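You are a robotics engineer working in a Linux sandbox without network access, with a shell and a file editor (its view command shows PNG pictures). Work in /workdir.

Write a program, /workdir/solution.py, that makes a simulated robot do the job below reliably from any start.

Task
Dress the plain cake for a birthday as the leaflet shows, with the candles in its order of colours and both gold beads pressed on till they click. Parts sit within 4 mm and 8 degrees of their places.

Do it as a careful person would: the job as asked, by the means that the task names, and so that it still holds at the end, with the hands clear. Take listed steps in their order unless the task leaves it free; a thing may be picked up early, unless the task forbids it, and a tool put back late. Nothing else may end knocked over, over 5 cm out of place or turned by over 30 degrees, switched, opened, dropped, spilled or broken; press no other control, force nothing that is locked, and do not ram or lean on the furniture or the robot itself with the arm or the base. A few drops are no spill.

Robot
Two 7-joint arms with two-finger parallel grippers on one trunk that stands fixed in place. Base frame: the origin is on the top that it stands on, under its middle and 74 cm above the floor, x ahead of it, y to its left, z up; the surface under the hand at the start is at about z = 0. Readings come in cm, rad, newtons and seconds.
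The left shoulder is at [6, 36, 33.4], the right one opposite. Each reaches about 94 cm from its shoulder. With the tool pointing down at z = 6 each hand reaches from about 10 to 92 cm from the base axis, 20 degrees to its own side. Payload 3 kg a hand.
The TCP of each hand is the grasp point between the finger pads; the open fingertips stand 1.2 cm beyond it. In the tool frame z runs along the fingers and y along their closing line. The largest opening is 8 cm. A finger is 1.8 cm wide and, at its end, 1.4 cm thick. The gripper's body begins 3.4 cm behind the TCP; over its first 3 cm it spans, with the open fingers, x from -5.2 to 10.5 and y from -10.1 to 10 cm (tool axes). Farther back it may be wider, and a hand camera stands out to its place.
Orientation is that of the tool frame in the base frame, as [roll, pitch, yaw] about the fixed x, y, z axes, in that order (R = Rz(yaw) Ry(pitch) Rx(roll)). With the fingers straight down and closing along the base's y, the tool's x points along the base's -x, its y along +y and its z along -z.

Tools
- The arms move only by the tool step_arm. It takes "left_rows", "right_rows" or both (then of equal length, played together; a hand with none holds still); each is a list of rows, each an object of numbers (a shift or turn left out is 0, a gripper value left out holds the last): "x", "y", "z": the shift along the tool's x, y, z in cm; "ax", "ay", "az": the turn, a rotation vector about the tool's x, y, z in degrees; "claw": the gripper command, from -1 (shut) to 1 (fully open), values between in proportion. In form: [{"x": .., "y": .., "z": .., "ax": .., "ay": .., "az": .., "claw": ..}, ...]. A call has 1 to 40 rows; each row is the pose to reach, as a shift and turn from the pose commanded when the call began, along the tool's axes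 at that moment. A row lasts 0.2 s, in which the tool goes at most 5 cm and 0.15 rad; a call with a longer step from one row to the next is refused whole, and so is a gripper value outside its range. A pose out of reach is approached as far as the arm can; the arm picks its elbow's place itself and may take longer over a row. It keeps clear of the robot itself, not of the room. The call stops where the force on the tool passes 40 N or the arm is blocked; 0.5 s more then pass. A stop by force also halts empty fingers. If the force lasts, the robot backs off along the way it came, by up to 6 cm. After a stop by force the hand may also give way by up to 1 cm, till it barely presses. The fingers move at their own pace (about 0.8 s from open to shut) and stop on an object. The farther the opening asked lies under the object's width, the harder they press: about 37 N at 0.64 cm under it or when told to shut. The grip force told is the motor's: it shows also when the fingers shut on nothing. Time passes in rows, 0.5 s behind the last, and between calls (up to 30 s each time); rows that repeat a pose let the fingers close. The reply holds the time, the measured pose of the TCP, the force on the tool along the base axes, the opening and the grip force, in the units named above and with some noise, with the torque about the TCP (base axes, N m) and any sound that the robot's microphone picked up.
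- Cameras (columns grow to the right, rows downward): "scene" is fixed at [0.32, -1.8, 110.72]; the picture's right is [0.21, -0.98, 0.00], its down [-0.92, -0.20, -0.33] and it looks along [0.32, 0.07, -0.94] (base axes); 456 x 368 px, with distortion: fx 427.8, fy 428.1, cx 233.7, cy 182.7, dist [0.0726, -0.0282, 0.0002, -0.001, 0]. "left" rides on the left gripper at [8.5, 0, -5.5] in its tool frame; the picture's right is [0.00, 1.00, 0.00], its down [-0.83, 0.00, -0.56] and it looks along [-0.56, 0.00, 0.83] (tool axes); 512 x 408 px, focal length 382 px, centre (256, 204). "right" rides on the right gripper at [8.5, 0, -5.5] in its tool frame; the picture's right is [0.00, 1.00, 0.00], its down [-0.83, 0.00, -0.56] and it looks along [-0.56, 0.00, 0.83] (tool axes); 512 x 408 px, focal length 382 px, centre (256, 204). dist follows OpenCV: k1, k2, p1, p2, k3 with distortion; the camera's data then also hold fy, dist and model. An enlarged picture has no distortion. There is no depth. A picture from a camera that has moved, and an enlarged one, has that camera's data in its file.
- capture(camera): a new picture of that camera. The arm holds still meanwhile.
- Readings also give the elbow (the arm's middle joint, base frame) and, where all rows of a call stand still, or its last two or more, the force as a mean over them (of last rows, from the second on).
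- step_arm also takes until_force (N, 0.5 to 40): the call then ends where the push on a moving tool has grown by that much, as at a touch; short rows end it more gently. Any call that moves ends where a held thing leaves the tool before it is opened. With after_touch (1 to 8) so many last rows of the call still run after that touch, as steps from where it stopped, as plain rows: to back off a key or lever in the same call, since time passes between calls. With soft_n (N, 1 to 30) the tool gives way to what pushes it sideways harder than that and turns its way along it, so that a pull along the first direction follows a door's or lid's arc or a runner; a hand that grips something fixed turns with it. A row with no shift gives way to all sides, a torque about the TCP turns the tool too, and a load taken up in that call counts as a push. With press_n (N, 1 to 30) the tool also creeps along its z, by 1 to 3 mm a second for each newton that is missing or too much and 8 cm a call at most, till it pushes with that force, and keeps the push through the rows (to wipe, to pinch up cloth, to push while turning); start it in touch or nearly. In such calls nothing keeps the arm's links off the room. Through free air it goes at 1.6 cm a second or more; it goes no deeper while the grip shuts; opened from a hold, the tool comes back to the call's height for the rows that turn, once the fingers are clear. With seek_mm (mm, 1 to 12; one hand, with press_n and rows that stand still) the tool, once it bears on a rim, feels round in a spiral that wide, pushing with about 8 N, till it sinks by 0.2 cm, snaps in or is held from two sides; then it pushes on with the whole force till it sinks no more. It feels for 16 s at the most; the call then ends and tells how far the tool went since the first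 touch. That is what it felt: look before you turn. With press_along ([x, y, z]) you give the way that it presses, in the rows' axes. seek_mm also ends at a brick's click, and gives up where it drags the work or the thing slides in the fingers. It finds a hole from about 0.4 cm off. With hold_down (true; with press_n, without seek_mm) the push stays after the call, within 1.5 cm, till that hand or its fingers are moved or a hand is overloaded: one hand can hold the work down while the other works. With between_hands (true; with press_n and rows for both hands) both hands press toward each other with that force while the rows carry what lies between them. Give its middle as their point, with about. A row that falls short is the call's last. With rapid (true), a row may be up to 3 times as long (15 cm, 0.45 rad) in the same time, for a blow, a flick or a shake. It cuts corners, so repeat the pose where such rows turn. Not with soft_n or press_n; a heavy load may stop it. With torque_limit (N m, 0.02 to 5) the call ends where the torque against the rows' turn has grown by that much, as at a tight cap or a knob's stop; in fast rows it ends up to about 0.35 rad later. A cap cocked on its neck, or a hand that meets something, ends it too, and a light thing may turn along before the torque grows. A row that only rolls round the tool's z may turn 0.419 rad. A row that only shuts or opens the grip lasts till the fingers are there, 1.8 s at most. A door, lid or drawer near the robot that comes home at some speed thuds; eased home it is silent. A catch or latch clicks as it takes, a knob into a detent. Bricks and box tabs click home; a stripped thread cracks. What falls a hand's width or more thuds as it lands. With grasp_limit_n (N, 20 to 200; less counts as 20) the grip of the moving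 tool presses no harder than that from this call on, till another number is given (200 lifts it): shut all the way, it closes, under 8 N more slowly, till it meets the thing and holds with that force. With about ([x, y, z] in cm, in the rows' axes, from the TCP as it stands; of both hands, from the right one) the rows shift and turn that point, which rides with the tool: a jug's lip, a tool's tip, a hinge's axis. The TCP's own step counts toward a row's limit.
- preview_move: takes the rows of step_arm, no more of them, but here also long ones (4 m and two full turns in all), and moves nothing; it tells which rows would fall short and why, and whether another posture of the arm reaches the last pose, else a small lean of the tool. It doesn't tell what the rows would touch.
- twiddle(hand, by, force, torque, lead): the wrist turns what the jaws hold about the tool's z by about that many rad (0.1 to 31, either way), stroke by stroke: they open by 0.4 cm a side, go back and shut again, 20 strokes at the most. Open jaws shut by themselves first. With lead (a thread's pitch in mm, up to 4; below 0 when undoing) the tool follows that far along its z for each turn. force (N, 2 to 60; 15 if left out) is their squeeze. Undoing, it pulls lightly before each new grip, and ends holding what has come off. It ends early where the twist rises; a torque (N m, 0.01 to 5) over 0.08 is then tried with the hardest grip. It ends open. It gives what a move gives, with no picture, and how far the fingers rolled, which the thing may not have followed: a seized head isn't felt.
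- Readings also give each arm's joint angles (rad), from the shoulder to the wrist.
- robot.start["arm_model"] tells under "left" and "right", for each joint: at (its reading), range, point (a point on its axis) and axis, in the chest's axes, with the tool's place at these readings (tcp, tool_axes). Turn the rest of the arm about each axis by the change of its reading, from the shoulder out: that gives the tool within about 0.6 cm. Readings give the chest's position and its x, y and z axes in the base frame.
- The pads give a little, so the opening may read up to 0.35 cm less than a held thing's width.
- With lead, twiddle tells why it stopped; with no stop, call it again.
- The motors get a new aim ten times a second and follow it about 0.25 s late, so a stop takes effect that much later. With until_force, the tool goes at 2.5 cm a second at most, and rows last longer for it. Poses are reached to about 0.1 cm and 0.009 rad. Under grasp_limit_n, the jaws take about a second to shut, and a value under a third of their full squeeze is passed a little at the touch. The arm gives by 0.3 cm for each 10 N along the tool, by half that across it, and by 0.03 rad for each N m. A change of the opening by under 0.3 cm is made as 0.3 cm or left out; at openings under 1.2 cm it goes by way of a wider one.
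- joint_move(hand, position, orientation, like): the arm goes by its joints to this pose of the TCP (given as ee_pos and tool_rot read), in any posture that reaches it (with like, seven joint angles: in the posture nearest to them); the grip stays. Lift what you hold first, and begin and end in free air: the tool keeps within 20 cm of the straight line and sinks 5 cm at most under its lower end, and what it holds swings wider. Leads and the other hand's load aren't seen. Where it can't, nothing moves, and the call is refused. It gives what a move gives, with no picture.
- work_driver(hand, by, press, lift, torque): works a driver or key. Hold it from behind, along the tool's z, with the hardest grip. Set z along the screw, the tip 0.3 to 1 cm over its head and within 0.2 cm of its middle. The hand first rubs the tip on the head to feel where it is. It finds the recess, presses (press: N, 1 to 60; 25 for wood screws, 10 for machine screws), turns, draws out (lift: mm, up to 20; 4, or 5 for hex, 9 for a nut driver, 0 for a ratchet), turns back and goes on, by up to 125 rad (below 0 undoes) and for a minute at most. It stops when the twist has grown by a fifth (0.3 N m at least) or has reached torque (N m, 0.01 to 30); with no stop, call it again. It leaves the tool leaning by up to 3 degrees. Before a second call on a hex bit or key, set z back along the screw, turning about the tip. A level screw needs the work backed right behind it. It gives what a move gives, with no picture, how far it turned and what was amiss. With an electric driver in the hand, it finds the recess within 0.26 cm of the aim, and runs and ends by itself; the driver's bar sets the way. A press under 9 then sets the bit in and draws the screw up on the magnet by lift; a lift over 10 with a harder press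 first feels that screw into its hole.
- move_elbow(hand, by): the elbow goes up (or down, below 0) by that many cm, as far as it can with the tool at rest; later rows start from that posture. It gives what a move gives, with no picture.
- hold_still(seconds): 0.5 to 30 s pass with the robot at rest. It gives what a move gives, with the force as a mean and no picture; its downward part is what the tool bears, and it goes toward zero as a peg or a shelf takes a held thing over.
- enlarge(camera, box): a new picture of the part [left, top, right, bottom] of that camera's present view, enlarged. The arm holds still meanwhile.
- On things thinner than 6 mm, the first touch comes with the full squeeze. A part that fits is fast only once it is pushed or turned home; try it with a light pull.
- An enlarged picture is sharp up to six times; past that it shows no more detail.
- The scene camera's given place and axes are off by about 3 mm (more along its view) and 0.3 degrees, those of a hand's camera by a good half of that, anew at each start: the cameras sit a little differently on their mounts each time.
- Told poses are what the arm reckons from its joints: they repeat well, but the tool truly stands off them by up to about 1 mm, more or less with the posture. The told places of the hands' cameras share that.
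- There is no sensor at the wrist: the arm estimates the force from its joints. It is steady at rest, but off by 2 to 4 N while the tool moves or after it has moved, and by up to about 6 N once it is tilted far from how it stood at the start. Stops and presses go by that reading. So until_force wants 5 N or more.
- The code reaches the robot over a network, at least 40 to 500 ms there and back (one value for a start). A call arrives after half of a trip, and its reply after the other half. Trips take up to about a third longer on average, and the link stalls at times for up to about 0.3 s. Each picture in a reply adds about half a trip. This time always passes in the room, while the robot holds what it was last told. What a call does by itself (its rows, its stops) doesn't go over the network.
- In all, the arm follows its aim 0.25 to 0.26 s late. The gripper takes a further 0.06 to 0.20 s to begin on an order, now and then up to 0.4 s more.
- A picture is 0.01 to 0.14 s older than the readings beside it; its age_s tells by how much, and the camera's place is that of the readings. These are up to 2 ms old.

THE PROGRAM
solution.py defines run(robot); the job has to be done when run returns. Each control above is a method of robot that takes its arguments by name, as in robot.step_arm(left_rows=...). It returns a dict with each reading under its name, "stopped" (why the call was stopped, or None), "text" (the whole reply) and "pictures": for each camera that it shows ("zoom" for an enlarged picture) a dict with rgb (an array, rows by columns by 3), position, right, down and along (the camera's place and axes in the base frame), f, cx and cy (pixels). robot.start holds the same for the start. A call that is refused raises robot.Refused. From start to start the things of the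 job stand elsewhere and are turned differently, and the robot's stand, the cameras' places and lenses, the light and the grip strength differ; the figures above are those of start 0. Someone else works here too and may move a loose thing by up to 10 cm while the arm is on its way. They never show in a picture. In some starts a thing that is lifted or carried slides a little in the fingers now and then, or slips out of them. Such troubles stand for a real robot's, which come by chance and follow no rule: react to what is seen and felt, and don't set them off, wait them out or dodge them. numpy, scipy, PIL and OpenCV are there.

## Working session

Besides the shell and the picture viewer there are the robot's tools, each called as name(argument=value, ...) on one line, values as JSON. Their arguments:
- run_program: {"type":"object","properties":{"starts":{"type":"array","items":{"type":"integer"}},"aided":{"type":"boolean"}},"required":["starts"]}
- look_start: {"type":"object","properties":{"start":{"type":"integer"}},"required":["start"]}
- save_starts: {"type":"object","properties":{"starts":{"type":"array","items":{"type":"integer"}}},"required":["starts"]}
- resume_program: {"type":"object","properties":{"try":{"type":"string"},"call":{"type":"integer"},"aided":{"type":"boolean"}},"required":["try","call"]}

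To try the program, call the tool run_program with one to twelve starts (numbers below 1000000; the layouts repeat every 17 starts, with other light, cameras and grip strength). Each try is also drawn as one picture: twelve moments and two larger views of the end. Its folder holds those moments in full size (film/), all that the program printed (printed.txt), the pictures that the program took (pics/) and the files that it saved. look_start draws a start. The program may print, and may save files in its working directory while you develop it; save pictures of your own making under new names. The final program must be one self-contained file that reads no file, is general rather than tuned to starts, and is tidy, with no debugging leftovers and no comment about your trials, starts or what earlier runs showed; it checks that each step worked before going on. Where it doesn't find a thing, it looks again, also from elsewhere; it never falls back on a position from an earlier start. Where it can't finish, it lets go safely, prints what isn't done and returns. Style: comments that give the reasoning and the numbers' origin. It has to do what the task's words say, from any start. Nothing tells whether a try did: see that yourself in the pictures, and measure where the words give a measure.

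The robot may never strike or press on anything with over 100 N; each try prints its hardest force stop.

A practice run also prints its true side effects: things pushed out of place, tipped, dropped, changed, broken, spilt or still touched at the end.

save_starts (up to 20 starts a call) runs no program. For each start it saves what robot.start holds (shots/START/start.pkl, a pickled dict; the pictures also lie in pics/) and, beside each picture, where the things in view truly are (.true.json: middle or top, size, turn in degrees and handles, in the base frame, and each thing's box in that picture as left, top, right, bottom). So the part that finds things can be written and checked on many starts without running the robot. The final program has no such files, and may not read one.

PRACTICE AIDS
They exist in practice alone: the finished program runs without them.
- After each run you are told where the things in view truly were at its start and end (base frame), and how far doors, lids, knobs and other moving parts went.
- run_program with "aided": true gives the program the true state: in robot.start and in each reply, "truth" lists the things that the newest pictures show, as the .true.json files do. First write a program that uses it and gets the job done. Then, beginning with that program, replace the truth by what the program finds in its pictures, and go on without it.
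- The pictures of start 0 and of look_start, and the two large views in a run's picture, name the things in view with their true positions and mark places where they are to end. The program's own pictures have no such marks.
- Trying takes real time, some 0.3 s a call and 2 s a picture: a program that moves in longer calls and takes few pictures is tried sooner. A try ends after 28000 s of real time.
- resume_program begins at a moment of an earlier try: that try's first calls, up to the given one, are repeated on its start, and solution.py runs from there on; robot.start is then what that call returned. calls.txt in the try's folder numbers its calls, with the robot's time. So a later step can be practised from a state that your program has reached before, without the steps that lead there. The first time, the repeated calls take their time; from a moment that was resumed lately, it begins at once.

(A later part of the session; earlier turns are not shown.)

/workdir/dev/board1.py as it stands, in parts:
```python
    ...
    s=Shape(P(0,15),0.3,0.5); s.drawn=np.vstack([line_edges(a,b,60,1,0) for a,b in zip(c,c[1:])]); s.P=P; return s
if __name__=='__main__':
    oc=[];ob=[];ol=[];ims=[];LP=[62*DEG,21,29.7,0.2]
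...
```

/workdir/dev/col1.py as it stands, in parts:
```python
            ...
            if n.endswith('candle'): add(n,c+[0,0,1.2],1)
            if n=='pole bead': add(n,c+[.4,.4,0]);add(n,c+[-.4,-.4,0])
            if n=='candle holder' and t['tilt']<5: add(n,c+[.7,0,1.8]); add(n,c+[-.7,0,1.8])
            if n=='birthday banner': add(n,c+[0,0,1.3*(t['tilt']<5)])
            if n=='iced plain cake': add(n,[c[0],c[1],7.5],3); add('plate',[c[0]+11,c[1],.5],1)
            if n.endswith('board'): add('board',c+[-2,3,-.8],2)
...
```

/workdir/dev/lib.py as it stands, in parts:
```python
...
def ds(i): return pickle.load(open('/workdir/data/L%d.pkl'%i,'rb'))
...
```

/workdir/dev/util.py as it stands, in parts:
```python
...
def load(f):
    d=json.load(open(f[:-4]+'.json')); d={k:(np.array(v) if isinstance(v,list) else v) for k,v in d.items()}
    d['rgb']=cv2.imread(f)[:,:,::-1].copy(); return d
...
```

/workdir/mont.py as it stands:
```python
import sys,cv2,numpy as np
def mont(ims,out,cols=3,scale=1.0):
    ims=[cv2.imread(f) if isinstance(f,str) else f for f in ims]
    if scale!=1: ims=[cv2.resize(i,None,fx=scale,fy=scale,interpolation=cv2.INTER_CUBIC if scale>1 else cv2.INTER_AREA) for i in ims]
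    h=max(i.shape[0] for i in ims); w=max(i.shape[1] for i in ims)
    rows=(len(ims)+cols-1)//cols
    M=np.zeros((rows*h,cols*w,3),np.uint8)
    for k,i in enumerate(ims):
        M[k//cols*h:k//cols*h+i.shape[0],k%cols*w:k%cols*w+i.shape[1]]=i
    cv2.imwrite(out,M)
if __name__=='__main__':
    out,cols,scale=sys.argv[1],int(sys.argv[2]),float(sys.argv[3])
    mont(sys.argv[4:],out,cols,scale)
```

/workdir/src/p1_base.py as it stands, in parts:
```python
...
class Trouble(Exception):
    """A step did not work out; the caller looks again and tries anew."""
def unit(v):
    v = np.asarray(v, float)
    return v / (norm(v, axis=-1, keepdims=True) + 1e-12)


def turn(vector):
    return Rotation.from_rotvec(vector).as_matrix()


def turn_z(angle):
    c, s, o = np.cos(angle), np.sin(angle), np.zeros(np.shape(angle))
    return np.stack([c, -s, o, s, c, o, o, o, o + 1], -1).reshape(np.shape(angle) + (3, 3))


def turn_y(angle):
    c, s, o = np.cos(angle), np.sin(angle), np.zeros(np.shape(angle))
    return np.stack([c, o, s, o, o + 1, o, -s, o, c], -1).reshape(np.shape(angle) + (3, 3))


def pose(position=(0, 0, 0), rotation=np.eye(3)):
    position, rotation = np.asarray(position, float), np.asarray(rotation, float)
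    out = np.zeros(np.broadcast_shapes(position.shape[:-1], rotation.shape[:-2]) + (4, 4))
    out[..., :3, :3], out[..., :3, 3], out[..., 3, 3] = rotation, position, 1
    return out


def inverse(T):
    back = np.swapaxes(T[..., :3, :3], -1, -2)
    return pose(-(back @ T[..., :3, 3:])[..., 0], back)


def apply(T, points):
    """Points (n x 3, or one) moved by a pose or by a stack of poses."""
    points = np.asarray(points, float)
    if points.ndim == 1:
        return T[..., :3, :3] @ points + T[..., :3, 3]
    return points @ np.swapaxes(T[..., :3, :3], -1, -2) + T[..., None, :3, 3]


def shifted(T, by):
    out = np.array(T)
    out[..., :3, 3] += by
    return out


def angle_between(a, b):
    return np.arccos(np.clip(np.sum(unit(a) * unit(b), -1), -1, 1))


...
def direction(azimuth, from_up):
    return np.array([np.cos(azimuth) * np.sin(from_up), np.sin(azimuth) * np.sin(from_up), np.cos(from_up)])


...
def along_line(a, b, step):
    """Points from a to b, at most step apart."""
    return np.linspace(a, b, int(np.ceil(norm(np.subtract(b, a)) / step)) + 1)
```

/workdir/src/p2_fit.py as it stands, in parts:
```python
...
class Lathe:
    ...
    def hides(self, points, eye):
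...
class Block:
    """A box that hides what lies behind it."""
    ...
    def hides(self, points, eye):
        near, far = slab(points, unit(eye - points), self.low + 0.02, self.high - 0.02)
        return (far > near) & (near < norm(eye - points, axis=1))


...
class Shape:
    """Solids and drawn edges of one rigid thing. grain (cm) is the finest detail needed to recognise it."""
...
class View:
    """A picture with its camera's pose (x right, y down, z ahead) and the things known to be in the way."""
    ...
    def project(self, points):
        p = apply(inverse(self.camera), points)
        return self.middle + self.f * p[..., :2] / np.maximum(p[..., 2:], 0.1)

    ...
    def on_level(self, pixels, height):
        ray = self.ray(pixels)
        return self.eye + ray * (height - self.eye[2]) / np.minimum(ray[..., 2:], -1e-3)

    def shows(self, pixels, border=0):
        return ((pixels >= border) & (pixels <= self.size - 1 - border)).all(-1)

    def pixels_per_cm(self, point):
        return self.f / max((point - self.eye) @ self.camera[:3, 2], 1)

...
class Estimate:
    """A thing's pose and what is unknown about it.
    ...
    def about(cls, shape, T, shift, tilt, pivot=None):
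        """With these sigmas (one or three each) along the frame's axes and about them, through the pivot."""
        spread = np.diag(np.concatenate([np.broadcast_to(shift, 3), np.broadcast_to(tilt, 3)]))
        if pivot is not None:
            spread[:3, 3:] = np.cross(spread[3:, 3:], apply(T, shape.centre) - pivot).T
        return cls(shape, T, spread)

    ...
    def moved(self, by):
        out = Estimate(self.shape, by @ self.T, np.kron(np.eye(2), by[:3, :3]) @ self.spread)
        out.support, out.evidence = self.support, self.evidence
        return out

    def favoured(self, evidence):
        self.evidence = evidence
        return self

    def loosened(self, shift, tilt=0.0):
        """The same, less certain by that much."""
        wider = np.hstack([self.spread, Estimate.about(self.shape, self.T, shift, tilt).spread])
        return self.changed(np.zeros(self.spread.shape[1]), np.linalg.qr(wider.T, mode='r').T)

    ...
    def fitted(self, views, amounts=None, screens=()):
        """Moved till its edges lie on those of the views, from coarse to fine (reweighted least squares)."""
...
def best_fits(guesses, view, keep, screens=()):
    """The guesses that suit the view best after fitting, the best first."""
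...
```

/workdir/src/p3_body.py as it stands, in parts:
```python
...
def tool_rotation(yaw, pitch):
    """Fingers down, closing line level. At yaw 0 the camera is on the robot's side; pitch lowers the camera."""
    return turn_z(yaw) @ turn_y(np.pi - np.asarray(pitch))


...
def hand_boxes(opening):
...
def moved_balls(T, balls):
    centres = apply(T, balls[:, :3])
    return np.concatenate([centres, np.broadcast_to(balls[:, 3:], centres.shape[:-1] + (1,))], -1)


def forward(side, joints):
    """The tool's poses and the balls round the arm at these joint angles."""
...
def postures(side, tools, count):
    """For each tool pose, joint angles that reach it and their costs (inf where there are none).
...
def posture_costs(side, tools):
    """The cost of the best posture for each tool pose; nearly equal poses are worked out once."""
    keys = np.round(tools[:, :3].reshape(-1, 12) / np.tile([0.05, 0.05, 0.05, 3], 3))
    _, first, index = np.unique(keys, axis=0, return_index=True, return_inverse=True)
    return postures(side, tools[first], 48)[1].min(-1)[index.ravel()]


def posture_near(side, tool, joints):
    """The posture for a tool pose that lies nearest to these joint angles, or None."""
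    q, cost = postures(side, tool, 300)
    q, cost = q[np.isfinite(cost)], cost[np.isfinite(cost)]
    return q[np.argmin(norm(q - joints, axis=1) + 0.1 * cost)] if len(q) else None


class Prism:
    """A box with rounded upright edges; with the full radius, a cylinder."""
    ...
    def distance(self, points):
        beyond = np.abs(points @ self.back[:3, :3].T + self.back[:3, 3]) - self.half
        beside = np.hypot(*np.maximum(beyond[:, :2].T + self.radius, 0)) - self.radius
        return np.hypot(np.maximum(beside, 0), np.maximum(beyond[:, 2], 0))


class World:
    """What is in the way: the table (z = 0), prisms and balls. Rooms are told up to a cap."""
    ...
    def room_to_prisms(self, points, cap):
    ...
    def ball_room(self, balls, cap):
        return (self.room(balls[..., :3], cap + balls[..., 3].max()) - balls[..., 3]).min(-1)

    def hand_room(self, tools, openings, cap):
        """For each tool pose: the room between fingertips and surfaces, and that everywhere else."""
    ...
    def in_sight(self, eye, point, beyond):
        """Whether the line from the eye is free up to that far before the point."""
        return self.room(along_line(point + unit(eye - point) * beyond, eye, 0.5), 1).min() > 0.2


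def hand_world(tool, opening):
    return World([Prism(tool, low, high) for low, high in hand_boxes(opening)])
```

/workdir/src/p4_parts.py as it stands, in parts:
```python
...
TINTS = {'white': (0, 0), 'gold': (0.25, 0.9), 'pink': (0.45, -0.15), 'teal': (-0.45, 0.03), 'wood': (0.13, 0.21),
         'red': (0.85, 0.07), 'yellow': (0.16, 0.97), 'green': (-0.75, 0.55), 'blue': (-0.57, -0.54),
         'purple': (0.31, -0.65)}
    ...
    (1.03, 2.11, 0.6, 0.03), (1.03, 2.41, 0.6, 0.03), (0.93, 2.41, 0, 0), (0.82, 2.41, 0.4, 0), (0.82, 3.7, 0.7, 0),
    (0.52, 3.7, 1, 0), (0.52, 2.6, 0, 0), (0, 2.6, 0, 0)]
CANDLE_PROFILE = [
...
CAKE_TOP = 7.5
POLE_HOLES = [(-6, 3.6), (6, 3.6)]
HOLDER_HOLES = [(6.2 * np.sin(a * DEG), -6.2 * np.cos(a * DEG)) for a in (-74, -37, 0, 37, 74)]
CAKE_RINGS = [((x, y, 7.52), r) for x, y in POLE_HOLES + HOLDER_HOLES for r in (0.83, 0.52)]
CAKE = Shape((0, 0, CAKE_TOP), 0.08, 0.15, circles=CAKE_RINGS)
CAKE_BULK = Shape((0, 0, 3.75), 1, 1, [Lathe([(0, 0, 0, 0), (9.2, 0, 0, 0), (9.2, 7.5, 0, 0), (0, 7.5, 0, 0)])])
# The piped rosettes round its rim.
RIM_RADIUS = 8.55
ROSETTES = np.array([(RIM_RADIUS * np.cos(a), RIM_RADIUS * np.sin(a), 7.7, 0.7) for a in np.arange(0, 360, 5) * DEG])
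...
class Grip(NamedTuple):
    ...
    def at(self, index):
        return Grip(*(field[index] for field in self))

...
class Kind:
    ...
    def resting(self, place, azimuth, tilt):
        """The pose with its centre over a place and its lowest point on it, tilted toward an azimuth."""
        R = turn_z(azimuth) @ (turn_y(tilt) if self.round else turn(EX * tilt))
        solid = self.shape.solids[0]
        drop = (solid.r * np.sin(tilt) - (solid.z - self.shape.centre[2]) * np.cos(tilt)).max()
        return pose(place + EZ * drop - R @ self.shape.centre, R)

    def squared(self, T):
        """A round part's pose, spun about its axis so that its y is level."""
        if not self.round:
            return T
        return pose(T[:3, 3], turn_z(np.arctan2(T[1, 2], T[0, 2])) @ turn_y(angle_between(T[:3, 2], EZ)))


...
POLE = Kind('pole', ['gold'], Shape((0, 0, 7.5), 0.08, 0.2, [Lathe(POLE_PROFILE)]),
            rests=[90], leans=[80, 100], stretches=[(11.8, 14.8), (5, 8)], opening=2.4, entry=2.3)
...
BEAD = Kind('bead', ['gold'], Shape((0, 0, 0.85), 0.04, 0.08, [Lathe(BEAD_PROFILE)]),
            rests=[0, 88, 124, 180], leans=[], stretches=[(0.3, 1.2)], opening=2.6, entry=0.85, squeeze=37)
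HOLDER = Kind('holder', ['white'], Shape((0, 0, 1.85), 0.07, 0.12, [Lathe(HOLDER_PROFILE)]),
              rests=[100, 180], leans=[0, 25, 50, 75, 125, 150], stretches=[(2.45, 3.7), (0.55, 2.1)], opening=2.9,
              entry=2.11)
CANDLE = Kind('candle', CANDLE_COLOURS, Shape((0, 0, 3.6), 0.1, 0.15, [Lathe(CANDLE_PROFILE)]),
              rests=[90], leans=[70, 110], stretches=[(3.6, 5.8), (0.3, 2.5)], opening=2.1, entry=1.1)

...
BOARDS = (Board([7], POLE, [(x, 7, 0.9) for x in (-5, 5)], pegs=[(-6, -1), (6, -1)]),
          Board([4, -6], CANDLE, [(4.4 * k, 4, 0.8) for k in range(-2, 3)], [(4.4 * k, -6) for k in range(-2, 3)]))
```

```bash
cd /workdir && python3 - <<'E'
s=open('src/p4_parts.py').read()
s=s.replace("(0.52, 3.7, 1, 0), (0.52, 2.6, 0, 0), (0, 2.6, 0, 0)]","(0.52, 3.7, 1, 0), (0.52, 2.41, 0, 0), (0, 2.41, 0, 0)]")
s=s.replace("opening=2.1, entry=1.1)","opening=2.1, entry=1.3)")
s=s.replace('''CAKE_RINGS = [((x, y, 7.52), r) for x, y in POLE_HOLES + HOLDER_HOLES for r in (0.83, 0.52)]
CAKE = Shape((0, 0, CAKE_TOP), 0.08, 0.15, circles=CAKE_RINGS)
''','''CAKE = Shape((0, 0, CAKE_TOP), 0.08, 0.15,
             circles=[((x, y, 7.52), r) for x, y in POLE_HOLES + HOLDER_HOLES for r in (0.83, 0.52)])
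''')
open('src/p4_parts.py','w').write(s)
E
cat > src/p5_arm.py <<'E'
# ---------------------------------------------------------------- one arm

# Edges of the fully open finger on the +y side that its camera sees, in the tool frame.
FINGER_EDGES = [np.array(chain) for chain in (
    [(0.73, 5.48, 1.05), (0.73, 5.01, 1.05), (0.58, 4, 1.14), (0.26, 4, 1.16)],
    [(-0.2, 4, 1.16), (-0.52, 4.01, 1.16), (-0.72, 4, 1.05), (-0.87, 4, 0.82), (-0.89, 4, 0.5)],
    [(-0.88, 4, 0.05), (-0.88, 4.01, -0.59)],
    [(0.87, 4.94, 0.81), (0.88, 4.94, -0.57)],
    [(0.88, 5.42, 0.78), (0.87, 5.44, -0.34)])]
FINGERS = Shape((0, 0, 0), 0.06, 0.08, chains=FINGER_EDGES + [chain * (1, -1, 1) for chain in FINGER_EDGES])


class Arm:
    """One arm with its gripper and camera."""

    def __init__(self, robot, side):
        self.robot, self.side = robot, side
        self.part = self.grip = self.held = None     # what it carries, how, and its estimate in the tool frame
        self.mount, self.finger_views = MOUNT, []
        self.read(robot.start)
        self.plain = self.view_of(robot.start['pictures'][side])
        self.calibrate(self.plain)

    def read(self, reply):
        def reading(name):
            return np.array(reply[f'{self.side}_{name}'], float)
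        self.tool = pose(reading('ee_pos'), Rotation.from_euler('xyz', reading('tool_rot')).as_matrix())
        self.joints, self.force, self.opening = reading('joint angles'), reading('wrist_force'), reading('gripper_width')
        return reply

    def call(self, control, **arguments):
        try:
            return self.read(control(**arguments))
        except self.robot.Refused as refusal:
            raise Trouble(f'the {self.side} arm refused: {refusal}') from refusal

    def rest(self):
        return self.call(self.robot.hold_still, seconds=0.5)

    def swing(self, joints):
        """To these joint angles, through free air."""
        tool = forward(self.side, joints)[0]
        reply = self.call(self.robot.joint_move, hand=self.side, position=tool[:3, 3].tolist(), like=joints.tolist(),
                          orientation=Rotation.from_matrix(tool[:3, :3]).as_euler('xyz').tolist())
        if reply['stopped']:
            raise Trouble(f"the {self.side} arm stopped: {reply['stopped']}")

    def glide(self, target, step=2.0, guard=None):
        """Straight to a pose, step cm a row, stopping at guard N. Returns the reply.

        The rows count from the commanded pose but are worked out from the measured one, so the arm's lag cancels.
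        """
        change = inverse(self.tool) @ target
        move = np.concatenate([change[:3, 3], Rotation.from_matrix(change[:3, :3]).as_rotvec() / DEG])
        count = int(np.clip(np.ceil(max(norm(move[:3]) / step, norm(move[3:]) / 4)), 1, 39))
        rows = [dict(zip(('x', 'y', 'z', 'ax', 'ay', 'az'), (move * min(i / count, 1)).tolist()))
                for i in range(1, count + 2)]
        limit = {'until_force': guard} if guard else {}
        return self.call(self.robot.step_arm, **{f'{self.side}_rows': rows}, **limit)

    def reach(self, target, step=2.0, guard=10):
        """The same, where nothing should be in the way."""
        reply = self.glide(target, step, guard)
        if reply['stopped'] or norm(self.tool[:3, 3] - target[:3, 3]) > 0.3:
            raise Trouble(f"the {self.side} hand fell short: {reply['stopped']}")

    def rise(self, height):
        self.glide(shifted(self.tool, EZ * height), 1.0)

    def open_to(self, opening):
        if abs(opening - self.opening) > 0.15:
            self.call(self.robot.step_arm, **{f'{self.side}_rows': [{'claw': float(opening) / 4 - 1}] * 2})

    def shut_on(self, part, grip):
        """Shuts the fingers and tells by their opening whether they hold the part as planned."""
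        self.call(self.robot.step_arm, **{f'{self.side}_rows': [{'claw': -1.0}] * 3}, grasp_limit_n=part.kind.squeeze)
        if abs(self.opening - grip.width) > min(0.25, grip.width / 2):
            raise Trouble(f'the fingers did not close on the {part.kind.name} as planned')
        # The pads leave it free only to shift between them and to turn about their closing line.
        self.part, self.grip = part, grip
        self.held = Estimate.about(part.kind.shape, grip.held, (0.06, 0.02, 0.06), np.array([0.5, 3, 0.5]) * DEG,
                                   pivot=EZ * 0.3)

    def let_go(self, opening):
        """Opens the fingers and returns the part, placed where it was."""
        part, self.part = self.part, None
        part.estimate = self.held.moved(self.tool)
        self.open_to(opening)
        return part

    def has_lost(self):
        return self.part is not None and self.opening < self.grip.width / 2

    def load_balls(self):
        return moved_balls(self.held.T, self.part.kind.balls) if self.part else np.zeros((0, 4))

    def body(self):
        """The arm as something in the other arm's way."""
        balls = np.vstack([forward(self.side, self.joints)[1], moved_balls(self.tool, self.load_balls())])
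        return hand_world(self.tool, self.opening) + World(balls=balls)

    def screen(self):
        return Shape((0, 0, -5), 1, 1, [Block(*box) for box in hand_boxes(self.opening)[:8]]), self.tool

    def view_of(self, picture):
        axes = Rotation.from_matrix(np.column_stack([picture[k] for k in ('right', 'down', 'along')])).as_matrix()
        # The camera's told place is a steadier reading of the tool's than ee_pos.
        self.tool = pose(picture['position'], axes) @ inverse(MOUNT)
        return View(picture['rgb'], self.tool @ self.mount, picture['f'], (picture['cx'] - 0.5, picture['cy'] - 0.5),
                    [self.screen()])

    def picture(self, points=None, margin=0.0):
        """A new view; enlarged round the points, with that margin in cm, where this gains detail."""
        if points is not None:
            plain = View(self.plain.rgb, self.tool @ self.mount, self.plain.f, self.plain.middle)
            pixels, border = plain.project(points), margin * plain.pixels_per_cm(np.mean(points, 0))
            low, high = (np.clip(p, 0, plain.size) for p in (pixels.min(0) - border, pixels.max(0) + border))
            size = plain.size * max(((high - low) / plain.size).max(), 1 / 5)
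            if size[0] < 0.8 * plain.size[0]:
                low = np.clip((low + high - size) / 2, 0, plain.size - size)
                box = np.round([*low, *(low + size)]).astype(int).tolist()
                return self.view_of(self.robot.enlarge(camera=self.side, box=box)['pictures']['zoom'])
        return self.view_of(self.robot.capture(camera=self.side)['pictures'][self.side])

    def calibrate(self, view):
        """Finds how the camera sits on its mount from the open fingers in this and earlier plain views."""
        if self.opening < 7.9 or len(self.finger_views) >= 4:
            return
        own = View(view.rgb, MOUNT, view.f, view.middle)
        guesses = [Estimate.about(FINGERS, pose(MOUNT[:3, 3] * k), 0.15, 0.25 * DEG) for k in np.arange(-2, 3) * 0.02]
        fit = best_fits(guesses, own, 2)[0]
        if fit.support > 0.5:
            self.finger_views.append(own)
            self.mount = inverse(Estimate.about(FINGERS, fit.T, 0.15, 0.25 * DEG).fitted(self.finger_views).T) @ MOUNT


E
cat > src/p6_scene.py <<'E'
# ---------------------------------------------------------------- the scene

# The robot's two pedestals and shoulders, the scene camera's mast, and the wall behind the table.
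FIXTURES = World(
    [Prism(pose((6, y, 0)), (-9, -9, 0), (9, 9, 16), 9) for y in (36, -36)]
    + [Prism(pose((2, 0, 0)), (-5, -5, 0), (5, 5, 115), 3), Prism(np.eye(4), (76, -150, 0), (90, 150, 150))],
    [(6, y, z, r) for y in (36, -36) for z, r in ((18, 8), (25, 8.5), (33.4, 10))])


def tints(rgb):
    logs = np.log(np.asarray(rgb, np.float32) + 6)
    return logs[..., :2] - logs[..., 1:]


def tint_at(view, points):
    """The median colour at those of the points that the view shows."""
    pixels = view.project(points)
    column, row = np.round(pixels[view.shows(pixels)]).astype(int).T
    return np.median(tints(view.rgb[row, column]), 0) if len(row) else np.array(TINTS['wood'])


def nearest_colour(tint, colours):
    return min(colours, key=lambda colour: norm(tint - TINTS[colour]))


def colour_mask(view, colour):
    """Pixels whose colour lies within 30 degrees of the named one's hue and is not washed out."""
    tint = tints(cv2.GaussianBlur(view.rgb, (0, 0), 0.8))
    along = tint @ unit(TINTS[colour])
    return (along > 0.14) & (along > np.cos(30 * DEG) * norm(tint, axis=2))


def patches(view, colour, height, least_area):
    """The upright rectangles round large patches of a colour at a height: (pose, half sizes)."""
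    mask = cv2.morphologyEx(colour_mask(view, colour).astype(np.uint8), cv2.MORPH_OPEN, np.ones((3, 3), np.uint8))
    mask = cv2.morphologyEx(mask, cv2.MORPH_CLOSE, np.ones((5, 5), np.uint8))
    for contour in cv2.findContours(mask, cv2.RETR_EXTERNAL, cv2.CHAIN_APPROX_SIMPLE)[0]:
        middle, size, angle = cv2.minAreaRect(view.on_level(contour[:, 0], height)[:, :2].astype(np.float32))
        if size[0] * size[1] > least_area:
            yield pose((*middle, 0), turn_z(angle * DEG)), np.array(size) / 2


def rosette_ring(view):
    """Where a ring of pink as wide as the cake's rim shows best."""
    cell = 0.25
    x, y = np.meshgrid(*(np.arange(-40, 40, cell) + view.eye[i] for i in (0, 1)))
    pixels = view.project(np.stack([x, y, np.full_like(x, 8.0)], -1)).astype(np.float32)
    tint = tints(view.rgb)
    pink = cv2.remap(np.clip(tint[..., 0] - tint[..., 1], 0, 0.3), pixels, None, cv2.INTER_LINEAR)
    off_ring = np.abs(np.hypot(*np.mgrid[-44:45, -44:45]) * cell - RIM_RADIUS)
    ring, beside = off_ring < 0.4, (off_ring > 0.9) & (off_ring < 1.5)
    score = cv2.filter2D(pink, -1, ring / ring.sum() - beside / beside.sum())
    best = np.unravel_index(np.argmax(score), score.shape)
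    return np.array([x[best], y[best], 0])


def standing_out(view, colour, scale):
    """How much more each place has of a colour than its surroundings; scale is in pixels per cm."""
    near, around = cv2.GaussianBlur(view.rgb, (0, 0), 0.2 * scale), cv2.medianBlur(view.rgb, 2 * int(3 * scale) + 1)
    if colour == 'white':
        # On wood and on the boards alike, white shows in whichever channel the ground lacks most.
        gain = np.log((near.min(2) + 6.0) / (around.min(2) + 6.0))
        return np.minimum(gain, 3 * (norm(tints(around), axis=2) - norm(tints(near), axis=2)) + 0.1)
    near, around, hue = tints(near), tints(around), unit(TINTS[colour])
    return np.minimum((near - around) @ hue, 2 * near @ hue - norm(near, axis=2))


def reads_upright(view, banner):
    """Whether the banner's two words read the right way up: the gap between them is left of the middle."""
    side = np.sign(apply(inverse(banner.T), view.eye)[1])
    x, z = np.meshgrid(np.arange(-1.6, 1.61, 0.04), np.linspace(1.1, 1.9, 9))
    pixels = view.project(apply(banner.T, np.stack([-side * x, 0 * x + side * 0.15, z], -1))).astype(np.float32)
    ink = cv2.remap(view.rgb[..., 1].astype(np.float32), pixels, None, cv2.INTER_LINEAR).mean(0)
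    ink = np.convolve(ink, np.ones(7) / 7, 'same')
    left, right = (ink[np.abs(x[0] - gap) < 0.3].min() for gap in (-0.95, 0.95))
    return left < right


class Thing:
    """Something whose pose is followed from picture to picture."""

    def __init__(self, estimate):
        self.estimate, self.eye = estimate, np.zeros(3)

    def follow(self, view, screens, stray, least_support=0.4):
        """Updates the pose from a new view and tells whether the thing is there.

        The arm's own error changes with its posture, by up to a millimetre, so a view from elsewhere loosens what is
        known. stray holds the (shift, tilt) sigmas of a second guess, for a thing that has been nudged.
        """
        drift = 0.02 + 0.08 * min(norm(view.eye - self.eye) / 20, 1)
        guesses = [self.estimate.loosened(drift, drift * 3 * DEG).favoured(0.3),
                   self.estimate.loosened(*stray).favoured(0)]
        fit = best_fits(guesses, view, 2, screens)[0]
        if fit.support < least_support:
            return False
        self.estimate, self.eye = fit, view.eye
        return True


class Part(Thing):
    def __init__(self, kind, colour, estimate, racked=False):
        super().__init__(estimate)
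        self.kind, self.colour, self.racked = kind, colour, racked
        self.seated, self.failures = False, 0
        self.origin, self.crowded = estimate.T, True     # where it was picked up, and whether that was a tight spot

    def balls(self):
        return moved_balls(self.estimate.T, self.kind.balls)


class Scene:
    """What is known of the things on the table. A part that is being carried is not among them."""

    def __init__(self):
        self.cake = self.leaflet = None
        self.boards, self.trays, self.parts = {}, [], []

    def world(self, without=None):
        prisms, balls = list(self.trays), [part.balls() for part in self.parts if part is not without]
        if self.leaflet:
            prisms.append(Prism(self.leaflet.T, (-21.5, -1, -16), (21.5, 30.7, 0.3)))
        else:
            prisms.append(Prism(np.eye(4), (30, -70, 0), (76, 70, 27)))
        if self.cake:
            foot = pose(self.cake.estimate.centre * (1, 1, 0))
            prisms += [Prism(foot, (-r, -r, 0), (r, r, top), r) for r, top in ((9.4, CAKE_TOP), (11.8, 0.5))]
            balls.append(moved_balls(foot, ROSETTES))
        for board, T in self.boards.items():
            prisms += [Prism(T, *box) for box in [board.PLATE] + board.racks]
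            balls.append(moved_balls(T, board.pegs))
        return FIXTURES + World(prisms, np.vstack(balls + [np.zeros((0, 4))]))

    def screens(self, without=None):
        out = [(part.kind.shape, part.estimate.T) for part in self.parts if part is not without]
        out += [(board.shape, T) for board, T in self.boards.items()]
        return out + ([(CAKE_BULK, self.cake.estimate.T)] if self.cake else [])

    def surface(self, place):
        """The point of the topmost surface at this x and y."""
        probe = place * (1, 1, 0) + np.outer(np.arange(0.05, 30, 0.1), EZ)
        return probe[np.argmax(self.world().room_to_prisms(probe, 1) > 0)] - 0.05 * EZ

    def fit_cake(self, view, middle):
        """Lays the pattern of holes over the cake at every turn. Holders on it stand in for the rings they cover."""
        seated = [part for part in self.parts if part.seated]
        back = inverse(self.cake.estimate.T) if self.cake else np.eye(4)
        cups = [(apply(back @ part.estimate.T, EZ * 3.7), 0.82) for part in seated if part.kind is HOLDER]
        shape = Shape(CAKE.centre, CAKE.grain, CAKE.step, circles=cups)
        open_rings = [row for row in CAKE.drawn if all(norm(row[:2] - at[:2]) > 1.2 for at, _ in cups)]
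        shape.drawn = np.vstack([shape.drawn] + open_rings)
        guesses = [Estimate.about(shape, pose(middle, turn_z(yaw)), (0.25, 0.25, 0.1), (0.002, 0.002, 3 * DEG))
                   for yaw in np.arange(0, 360, 4) * DEG]
        fit = best_fits(guesses, view, 6)[0]
        if fit.support > 0.4:
            self.cake = Thing(Estimate(CAKE, fit.T, fit.spread))
            for part in seated:
                part.estimate = part.estimate.moved(fit.T @ back).loosened(0.15)
        return fit.support > 0.4

    def fit_board(self, view, T):
        """Finds which board a patch is and how it is turned, and takes stock of what stands in its rack."""
        fits = []
        for board, quarter in itertools.product(BOARDS, range(4)):
            guess = Estimate.about(board.shape, T @ pose(rotation=turn_z(quarter * np.pi / 2)), (0.4, 0.4, 0.05),
                                   (0.001, 0.001, 2 * DEG))
            fits.append((best_fits([guess], view, 1)[0], board))
        fit, board = max(fits, key=lambda entry: entry[0].evidence)
        if fit.support < 0.45:
            return
        self.boards[board] = fit.T
        self.parts = [part for part in self.parts if not (part.racked and part.kind is board.kind)]
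        for slot in apply(fit.T, board.slots):
            guess = Estimate.about(board.kind.shape, pose(slot), (0.1, 0.1, 0.05), (DEG, DEG, 0), pivot=slot + EZ)
            found = best_fits([guess], view, 1, self.screens())[0]
            tint = tint_at(view, apply(found.T, np.outer(np.linspace(4, 6, 9), EZ)))
            if found.support > 0.4 and nearest_colour(tint, TINTS) != 'teal':
                self.parts.append(Part(board.kind, nearest_colour(tint, board.kind.colours), found, racked=True))

    def note_trays(self, view):
        """The blue tray is no part of the job, only in the way: 4 cm high, with a cloth heaped above its rim."""
        for T, half in patches(view, 'blue', 4, 30):
            if not any(tray.distance(T[None, :3, 3] + EZ)[0] == 0 and tray.half[:2].prod() > 0.9 * half.prod()
                       for tray in self.trays):
                self.trays.append(Prism(T, (*(-half - 0.3), 0), (*(half + 0.3), 5.6), 1))

    def spots(self, view, colour):
        """Places that stand out in a colour and are not accounted for, the likeliest first."""
        scale = view.f / view.eye[2]
        score = standing_out(view, colour, scale).astype(np.float32)
        rows, columns = np.mgrid[:score.shape[0]:4, :score.shape[1]:4]
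        ground = view.on_level(np.stack([columns, rows], -1).reshape(-1, 2), 2)
        covered = view.screens[0][0].hides(view.screens[0][1], ground, view.eye)
        tall = World([prism for prism in self.world().prisms if prism.high[2] > 4 and prism.half[2] != CAKE_TOP / 2])
        for share in np.linspace(0, 0.5, 12):
            covered |= tall.room_to_prisms(ground + share * (view.eye - ground), 1) < 0.5
        weight = np.where(covered, 0, 1.0)
        if self.cake:
            # The cake and its foil are full of gleams and pink, so they come last.
            for height in (0, 4, 8):
                level = view.eye + (ground - view.eye) * (view.eye[2] - height) / (view.eye[2] - 2)
                on_cake = norm((level - self.cake.estimate.centre)[:, :2], axis=1) < (9.6 if height else 12)
                weight[on_cake] = np.minimum(weight[on_cake], 0.3)
        score *= cv2.resize(weight.reshape(rows.shape), score.shape[::-1], interpolation=cv2.INTER_NEAREST)
        while True:
            for ball in np.vstack([part.balls() for part in self.parts] + [np.zeros((0, 4))]):
                middle = np.round(view.project(ball[:3])).astype(int).tolist()
                cv2.circle(score, middle, int((ball[3] + 0.35) * view.pixels_per_cm(ball[:3])) + 1, 0, -1)
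            peak = np.unravel_index(np.argmax(score), score.shape)
            if score[peak] < 0.07:
                return
            labels = cv2.connectedComponents(cv2.dilate((score > 0.4 * score[peak]).astype(np.uint8), None))[1]
            patch = labels == labels[peak]
            middle = np.array(cv2.minAreaRect(np.argwhere(patch)[:, ::-1].astype(np.float32))[0])
            score[cv2.dilate(patch.astype(np.uint8), None, iterations=2) > 0] = 0
            for height in (CAKE_TOP, 3.2, 0.8, 0):
                place = self.surface(view.on_level(middle, height + 1.3))
                if place[2] > height - 0.1:
                    yield place
                    break

    def identify(self, view, kind, place, without=None):
        """The poses in which a loose part near this place may lie, each unlike the others, the likeliest first."""
        guesses = []
        # A pole shows by its collar or its flange rather than by its middle.
        for tilt, anchor in itertools.product(kind.rests + kind.leans, (0, 2.65, -5) if kind is POLE else (0,)):
            count = np.clip(9 * kind.shape.reach * (np.sin(tilt * DEG) if kind.round else 1), 1, 60)
            for azimuth in np.linspace(0, 2 * np.pi, int(round(max(count, 18 * np.sin(tilt * DEG)))), endpoint=False):
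                T = kind.resting(place, azimuth, tilt * DEG) @ pose(-EZ * anchor)
                sway = np.array([1, 1, 0]) * (10 if tilt in kind.leans or kind is HOLDER else 3) + EZ * 8
                # An upright bead shows no hole, so it has fewer edges to speak for it.
                guesses.append(Estimate.about(kind.shape, T, (0.5, 0.5, 0.35), sway * DEG)
                               .favoured(1.0 if kind is BEAD and tilt == 0 else 0))
        rivals = []
        for fit in best_fits(guesses, view, 14, self.screens(without)):
            if all(angle_between(fit.T[:3, 2], rival.T[:3, 2]) > 15 * DEG for rival in rivals):
                rivals.append(fit)
        return rivals[:5]


E
cat > /tmp/t.py <<'E'
exec(open('/workdir/dev/lib.py').read())
C=[]
for f in glob.glob('shots/*/start.pkl'):
    s=pickle.load(open(f,'rb'))
    C.append(np.r_[s['chest position'],np.ravel(s['chest axes'])[[1,2,5]],[norm(forward(k,np.array(s[k+'_joint angles']))[0][:3,3]-s[k+'_ee_pos']) for k in SHOULDER],s['left_ee_pos'],s['right_ee_pos'],s['pictures']['left']['f'],s['left_gripper_width']])
C=np.array(C); print(C.min(0)); print(C.max(0))
E
python3 /tmp/t.py
```

```text
[ -0.02   -0.02   33.38    0.      0.      0.      0.02    0.013  41.96    8.22   27.29   46.08  -35.92   26.85  381.5     7.99 ]
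[  0.01    0.03   33.42    0.      0.      0.      0.15    0.171  65.69   46.57   37.59   68.6    -4.49   37.71  381.5     8.02 ]
```

```bash
cd /workdir && cat > src/p7_plan.py <<'E'
# ---------------------------------------------------------------- planning

OTHER = {'left': 'right', 'right': 'left'}
# Where an idle hand waits: high on its own side, clear of the boards and of the other arm.
PARKED = {side: pose((30, 1.45 * at[1], 40), tool_rotation(0.3 * np.sign(at[1]), -20 * DEG))
          for side, at in SHOULDER.items()}
AIR = 2.5       # the room that a hand needs where a move by the joints begins or ends


def best_posture(side, tool, world, room):
    """The cheapest posture for a tool pose in which the arm keeps that much room, or None."""
    q, cost = postures(side, tool, 150)
    q = q[np.argsort(cost)[:np.isfinite(cost).sum()]][::2]
    if len(q):
        rooms = world.ball_room(forward(side, q)[1], room + 2)
        for wanted in (room + 2, room):
            if rooms.max() >= wanted - 0.01:
                return q[np.argmax(rooms >= wanted - 0.01)]
    return None


def body_at(side, joints, opening):
    tool, balls = forward(side, joints)
    return hand_world(tool, opening) + World(balls=balls)


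@functools.cache
def parked_joints(side):
    return best_posture(side, PARKED[side], FIXTURES, 1)


def route(arm, goal, world):
    """Joint angles to pass through on the way to the goal, found lazily among raised and halfway postures."""
    load = arm.load_balls()

    def rooms(joints):
        tools, balls = forward(arm.side, joints)
        room = np.minimum(world.hand_room(tools, arm.opening, 5).min(0), world.ball_room(balls, 5))
        return tools[:, :3, 3], np.minimum(room, world.ball_room(moved_balls(tools, load), 5)) if len(load) else room

    def passable(a, b, wanted):
        places, room = rooms(along_line(a, b, 0.05))
        # Near both ends of the whole way it is enough to keep most of the room that is there.
        least = (0.6 * end_rooms + 0.15 * norm(places[:, None] - ends, axis=2)).min(1)
        aside = norm(places - np.linspace(places[0], places[-1], len(places)), axis=1)
        # joint_move takes no way that strays 20 cm from the straight line or sinks 5 cm under its lower end.
        return ((room >= np.minimum(least, wanted)).all() and aside.max() < 17
                and places[:, 2].min() > min(places[0, 2], places[-1, 2]) - 4)

    def raised(joints, by):
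        return posture_near(arm.side, shifted(forward(arm.side, joints)[0], by), joints)

    nodes = [arm.joints, goal]
    ends, end_rooms = rooms(np.array(nodes))
    chance = np.random.default_rng(0)
    for wanted, extra in ((4, 0), (3, 25), (1.5, 50)):
        nodes += [raised(q, EZ * h) for q in nodes[:2] for h in (10, 22)] + [parked_joints(arm.side)]
        nodes += [raised(q, EZ * h) for q in np.linspace(*nodes[:2], 5)[1:-1] for h in (0, 18)]
        nodes += [raised(nodes[i % 2] + chance.normal(0, 0.4, 7), EZ * 15) for i in range(extra)]
        nodes = [q for q in nodes if q is not None]
        queue, done = [(0.0, [0])], set()
        while queue:
            length, way = heapq.heappop(queue)
            if way[-1] in done or (len(way) > 1 and not passable(nodes[way[-2]], nodes[way[-1]], wanted)):
                continue
            if way[-1] == 1:
                return [nodes[i] for i in way[1:]]
            done.add(way[-1])
            here = nodes[way[-1]]
            length -= norm(goal - here) * (len(way) > 1)
            for i in set(range(len(nodes))) - done:
                heapq.heappush(queue, (length + norm(nodes[i] - here) + 0.3 + norm(goal - nodes[i]), way + [i]))
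    raise Trouble(f'the {arm.side} arm has no free way')


def viewpoint(arms, world, target, distance, slants, facing=None):
    """The arm and its joint angles for a clear look at a target from about that far and slant (degrees off upright).

    facing is the azimuth, seen from the target, that the camera should best be at.
    """
    yaw, slant, far = (a.ravel() for a in np.meshgrid(np.arange(0, 360, 15) * DEG, np.array(slants) * DEG,
                                                      distance + np.array([0, 6, 14])))
    tools = pose(rotation=tool_rotation(yaw, slant - CAMERA_LEAN))
    tools = shifted(tools, target - apply(tools @ MOUNT, EZ * far[:, None, None])[:, 0])
    common = 0.1 * (far - distance) + 2 * np.abs(slant - slants[0] * DEG)
    common += np.where(world.hand_room(tools, 8, 4).min(0) > 3, 0, np.inf)
    if facing is not None:
        common += 1 + np.cos(yaw - facing)
    costs = np.array([common + posture_costs(arm.side, tools) + 0.2 * angle_between(tools[:, :3, 1], arm.tool[:3, 1])
                      + 0.02 * norm(target - SHOULDER[arm.side]) for arm in arms])
    for a, i in zip(*np.unravel_index(np.argsort(costs, None)[:np.isfinite(costs).sum()], costs.shape)):
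        if world.in_sight(apply(tools[i], MOUNT[:3, 3]), target, 4):
            joints = best_posture(arms[a].side, tools[i], world, 2)
            if joints is not None:
                return arms[a], joints
    raise Trouble('no place to look from')


def aim(tool, kind, T, held):
    """The tool pose nearest to this one in which a part, held so, is at pose T but for its spin."""
    M = T[:3, :3].T @ tool[:3, :3] @ held[:3, :3]
    spin = np.arctan2(M[1, 0] - M[0, 1], M[0, 0] + M[1, 1])
    return T @ pose(rotation=turn_z(spin if kind.round else np.pi * round(spin / np.pi))) @ inverse(held)


class Stance(NamedTuple):
    """Where a hand takes or leaves a part, and the posture from which it comes straight down there."""
    tool: np.ndarray
    rise: float
    joints: np.ndarray


class Stances:
    """The tool poses for a part: a row for each grip (or each pose of the part) and a column for each spin.

    Costs are worked out for all at once from the hand's room and the arm's posture. The whole arm and the way up
    are checked only for a pose that is about to be chosen.
    """

    def __init__(self, world, kind, T, grips, shunned=(), rows=True):
        self.world, self.kind = world, kind
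        self.tools = T[..., None, :, :] @ kind.spins @ inverse(grips.held)[..., None, :, :]
        self.tools = self.tools.reshape(-1, len(kind.spins), 4, 4)
        self.held = np.broadcast_to(grips.held, (len(self.tools), 4, 4))
        self.openings = np.broadcast_to(grips.opening, len(self.tools))
        rows = np.broadcast_to(rows, len(self.tools))
        room = np.zeros((2, *self.tools.shape[:2]))
        room[:, rows] = world.hand_room(self.tools[rows].reshape(-1, 4, 4), self.openings[rows].repeat(len(kind.spins)),
                                        2).reshape(2, -1, len(kind.spins))
        free = room.min(0) > 0.12
        self.costs = {side: np.full(free.shape, np.inf) for side in SHOULDER}
        for side, costs in self.costs.items() if free.any() else ():
            costs[free] = (0.12 / room[0, free] + 0.4 / room[1, free] + posture_costs(side, self.tools[free])
                           + 0.02 * norm(self.tools[free][:, :3, 3] - SHOULDER[side], axis=1))
        # What has gone wrong before is tried again only for want of anything else.
        for side, tool in shunned:
            self.costs[side] += 2 * (norm(self.tools[..., :3, :] - tool[:3], axis=-2) < (0.4, 0.4, 0.4, 2)).all(-1)

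    def best(self, side, row=None):
        """The cheapest stance that stands the full check, in one row or in all; or None."""
        costs = self.costs[side] if row is None else self.costs[side][row:row + 1]
        for _ in range(40):
            i, spin = np.unravel_index(np.argmin(costs), costs.shape)
            if np.isinf(costs[i, spin]):
                break
            stance = self.checked(side, i + (row or 0), spin)
            if stance:
                return stance
            costs[i, spin] = np.inf
        costs[:] = np.inf
        return None

    def checked(self, side, row, spin):
        tool, opening = self.tools[row, spin], self.openings[row]
        world = self.world + body_at(OTHER[side], parked_joints(OTHER[side]), 8)
        low = best_posture(side, tool, world, 0.5)
        if low is None:
            return None
        rises = np.concatenate([np.arange(0, 4, 0.5), np.arange(4, 20)])
        tools = pose(np.outer(rises, EZ)) @ tool
        balls = moved_balls(tools @ self.held[row], self.kind.balls)
        room = world.hand_room(tools, opening, 3).min(0)
        air = np.min([room, world.ball_room(balls, 3), *World(balls=balls[0]).hand_room(tools, opening, 3)], 0)
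        top = np.argmax((air > AIR) & (rises >= 5))
        if not top or room[:top].min() < 0.1:
            return None
        high = posture_near(side, tools[top], low)
        if high is None or np.abs(high - low).max() > 0.2 + 0.04 * rises[top]:
            return None
        return Stance(tool, rises[top], high) if world.ball_room(forward(side, high)[1], 3) > 1.5 else None


def sight_costs(kind, held):
    """How ill the hand's camera would see a part, held so, meet its place; inf if that is out of the picture."""
    costs = np.zeros(len(held))
    feet = np.array([(0, 0, 0)] if kind.round else [(-6, 0, 0), (6, 0, 0)])
    for below in (0.3, 4):
        seen = apply(inverse(MOUNT) @ held, feet - EZ * below)
        costs[(np.abs(seen[..., :2]) > 0.97 * HALF_VIEW * seen[..., 2:]).any((1, 2))] = np.inf
    # Holes are best seen from some 40 degrees off upright; a pole's top shows from any side.
    slant = angle_between(apply(inverse(held), MOUNT[:3, 3]) - feet.mean(0), EZ)
    if kind is not BEAD:
        costs[slant > 72 * DEG] = np.inf
    return costs + 0.8 * np.abs(slant - 38 * DEG) + 0.5 * angle_between(held[:, :3, 2], -EZ)


def for_leaving(grips):
    """To let go, the fingers need to open only a little."""
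    return grips._replace(opening=grips.width + 0.8)


class Meeting(NamedTuple):
    """A hand-over: both arms' postures, with the taker BACK cm short of the part, and its grip."""
    giver: np.ndarray
    taker: np.ndarray
    grip: Grip


BACK = 7


class Planner:
    """Finds how a part gets to its goal: straight from hand to place, by way of the other hand, or laid down anew."""
    # What the last two ways cost on top of a grip; a plain placing costs about 3.
    DETOURS = (7, 12)

    def __init__(self, scene, part, goal, shunned):
        self.scene, self.part, self.kind, self.goal, self.shunned = scene, part, part.kind, goal, shunned
        self.world = scene.world(without=part)

    def picking(self):
        """The arm, grip and stance to pick the part up with, such that it can go on from there."""
        grips, T = self.kind.grips, self.part.estimate.T
        picks = Stances(self.world, self.kind, self.kind.squared(T), grips, self.shunned)
        sight = sight_costs(self.kind, grips.held)
        usable = np.isfinite(sight + np.minimum(*picks.costs.values()).min(1))
        places = Stances(self.world, self.kind, self.goal, for_leaving(grips), self.shunned, usable)
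        sides, ways = list(SHOULDER), (self.placing, self.handing_over, self.laying_down)
        onward = np.array([[places.costs[side].min(1) + sight, *np.outer(self.DETOURS, np.ones(len(sight)))]
                           for side in sides])
        while True:
            picking = np.array([picks.costs[side].min(1) + grips.cost for side in sides])
            totals = picking[:, None] + onward
            s, way, g = np.unravel_index(np.argmin(totals), totals.shape)
            if np.isinf(totals[s, way, g]):
                raise Trouble(f'no way to take the {self.kind.name}')
            stance = picks.best(sides[s], g)
            if stance and picks.costs[sides[s]][g].min() + grips.cost[g] <= picking[s, g]:
                if ways[way](sides[s], grips.at(g)):
                    return sides[s], grips.at(g), stance
                onward[s, way, g] = np.inf

    def placing(self, side, grip):
        if np.isinf(sight_costs(self.kind, grip.held[None])[0]):
            return None
        return Stances(self.world, self.kind, self.goal, for_leaving(grip), self.shunned).best(side)

    @functools.cached_property
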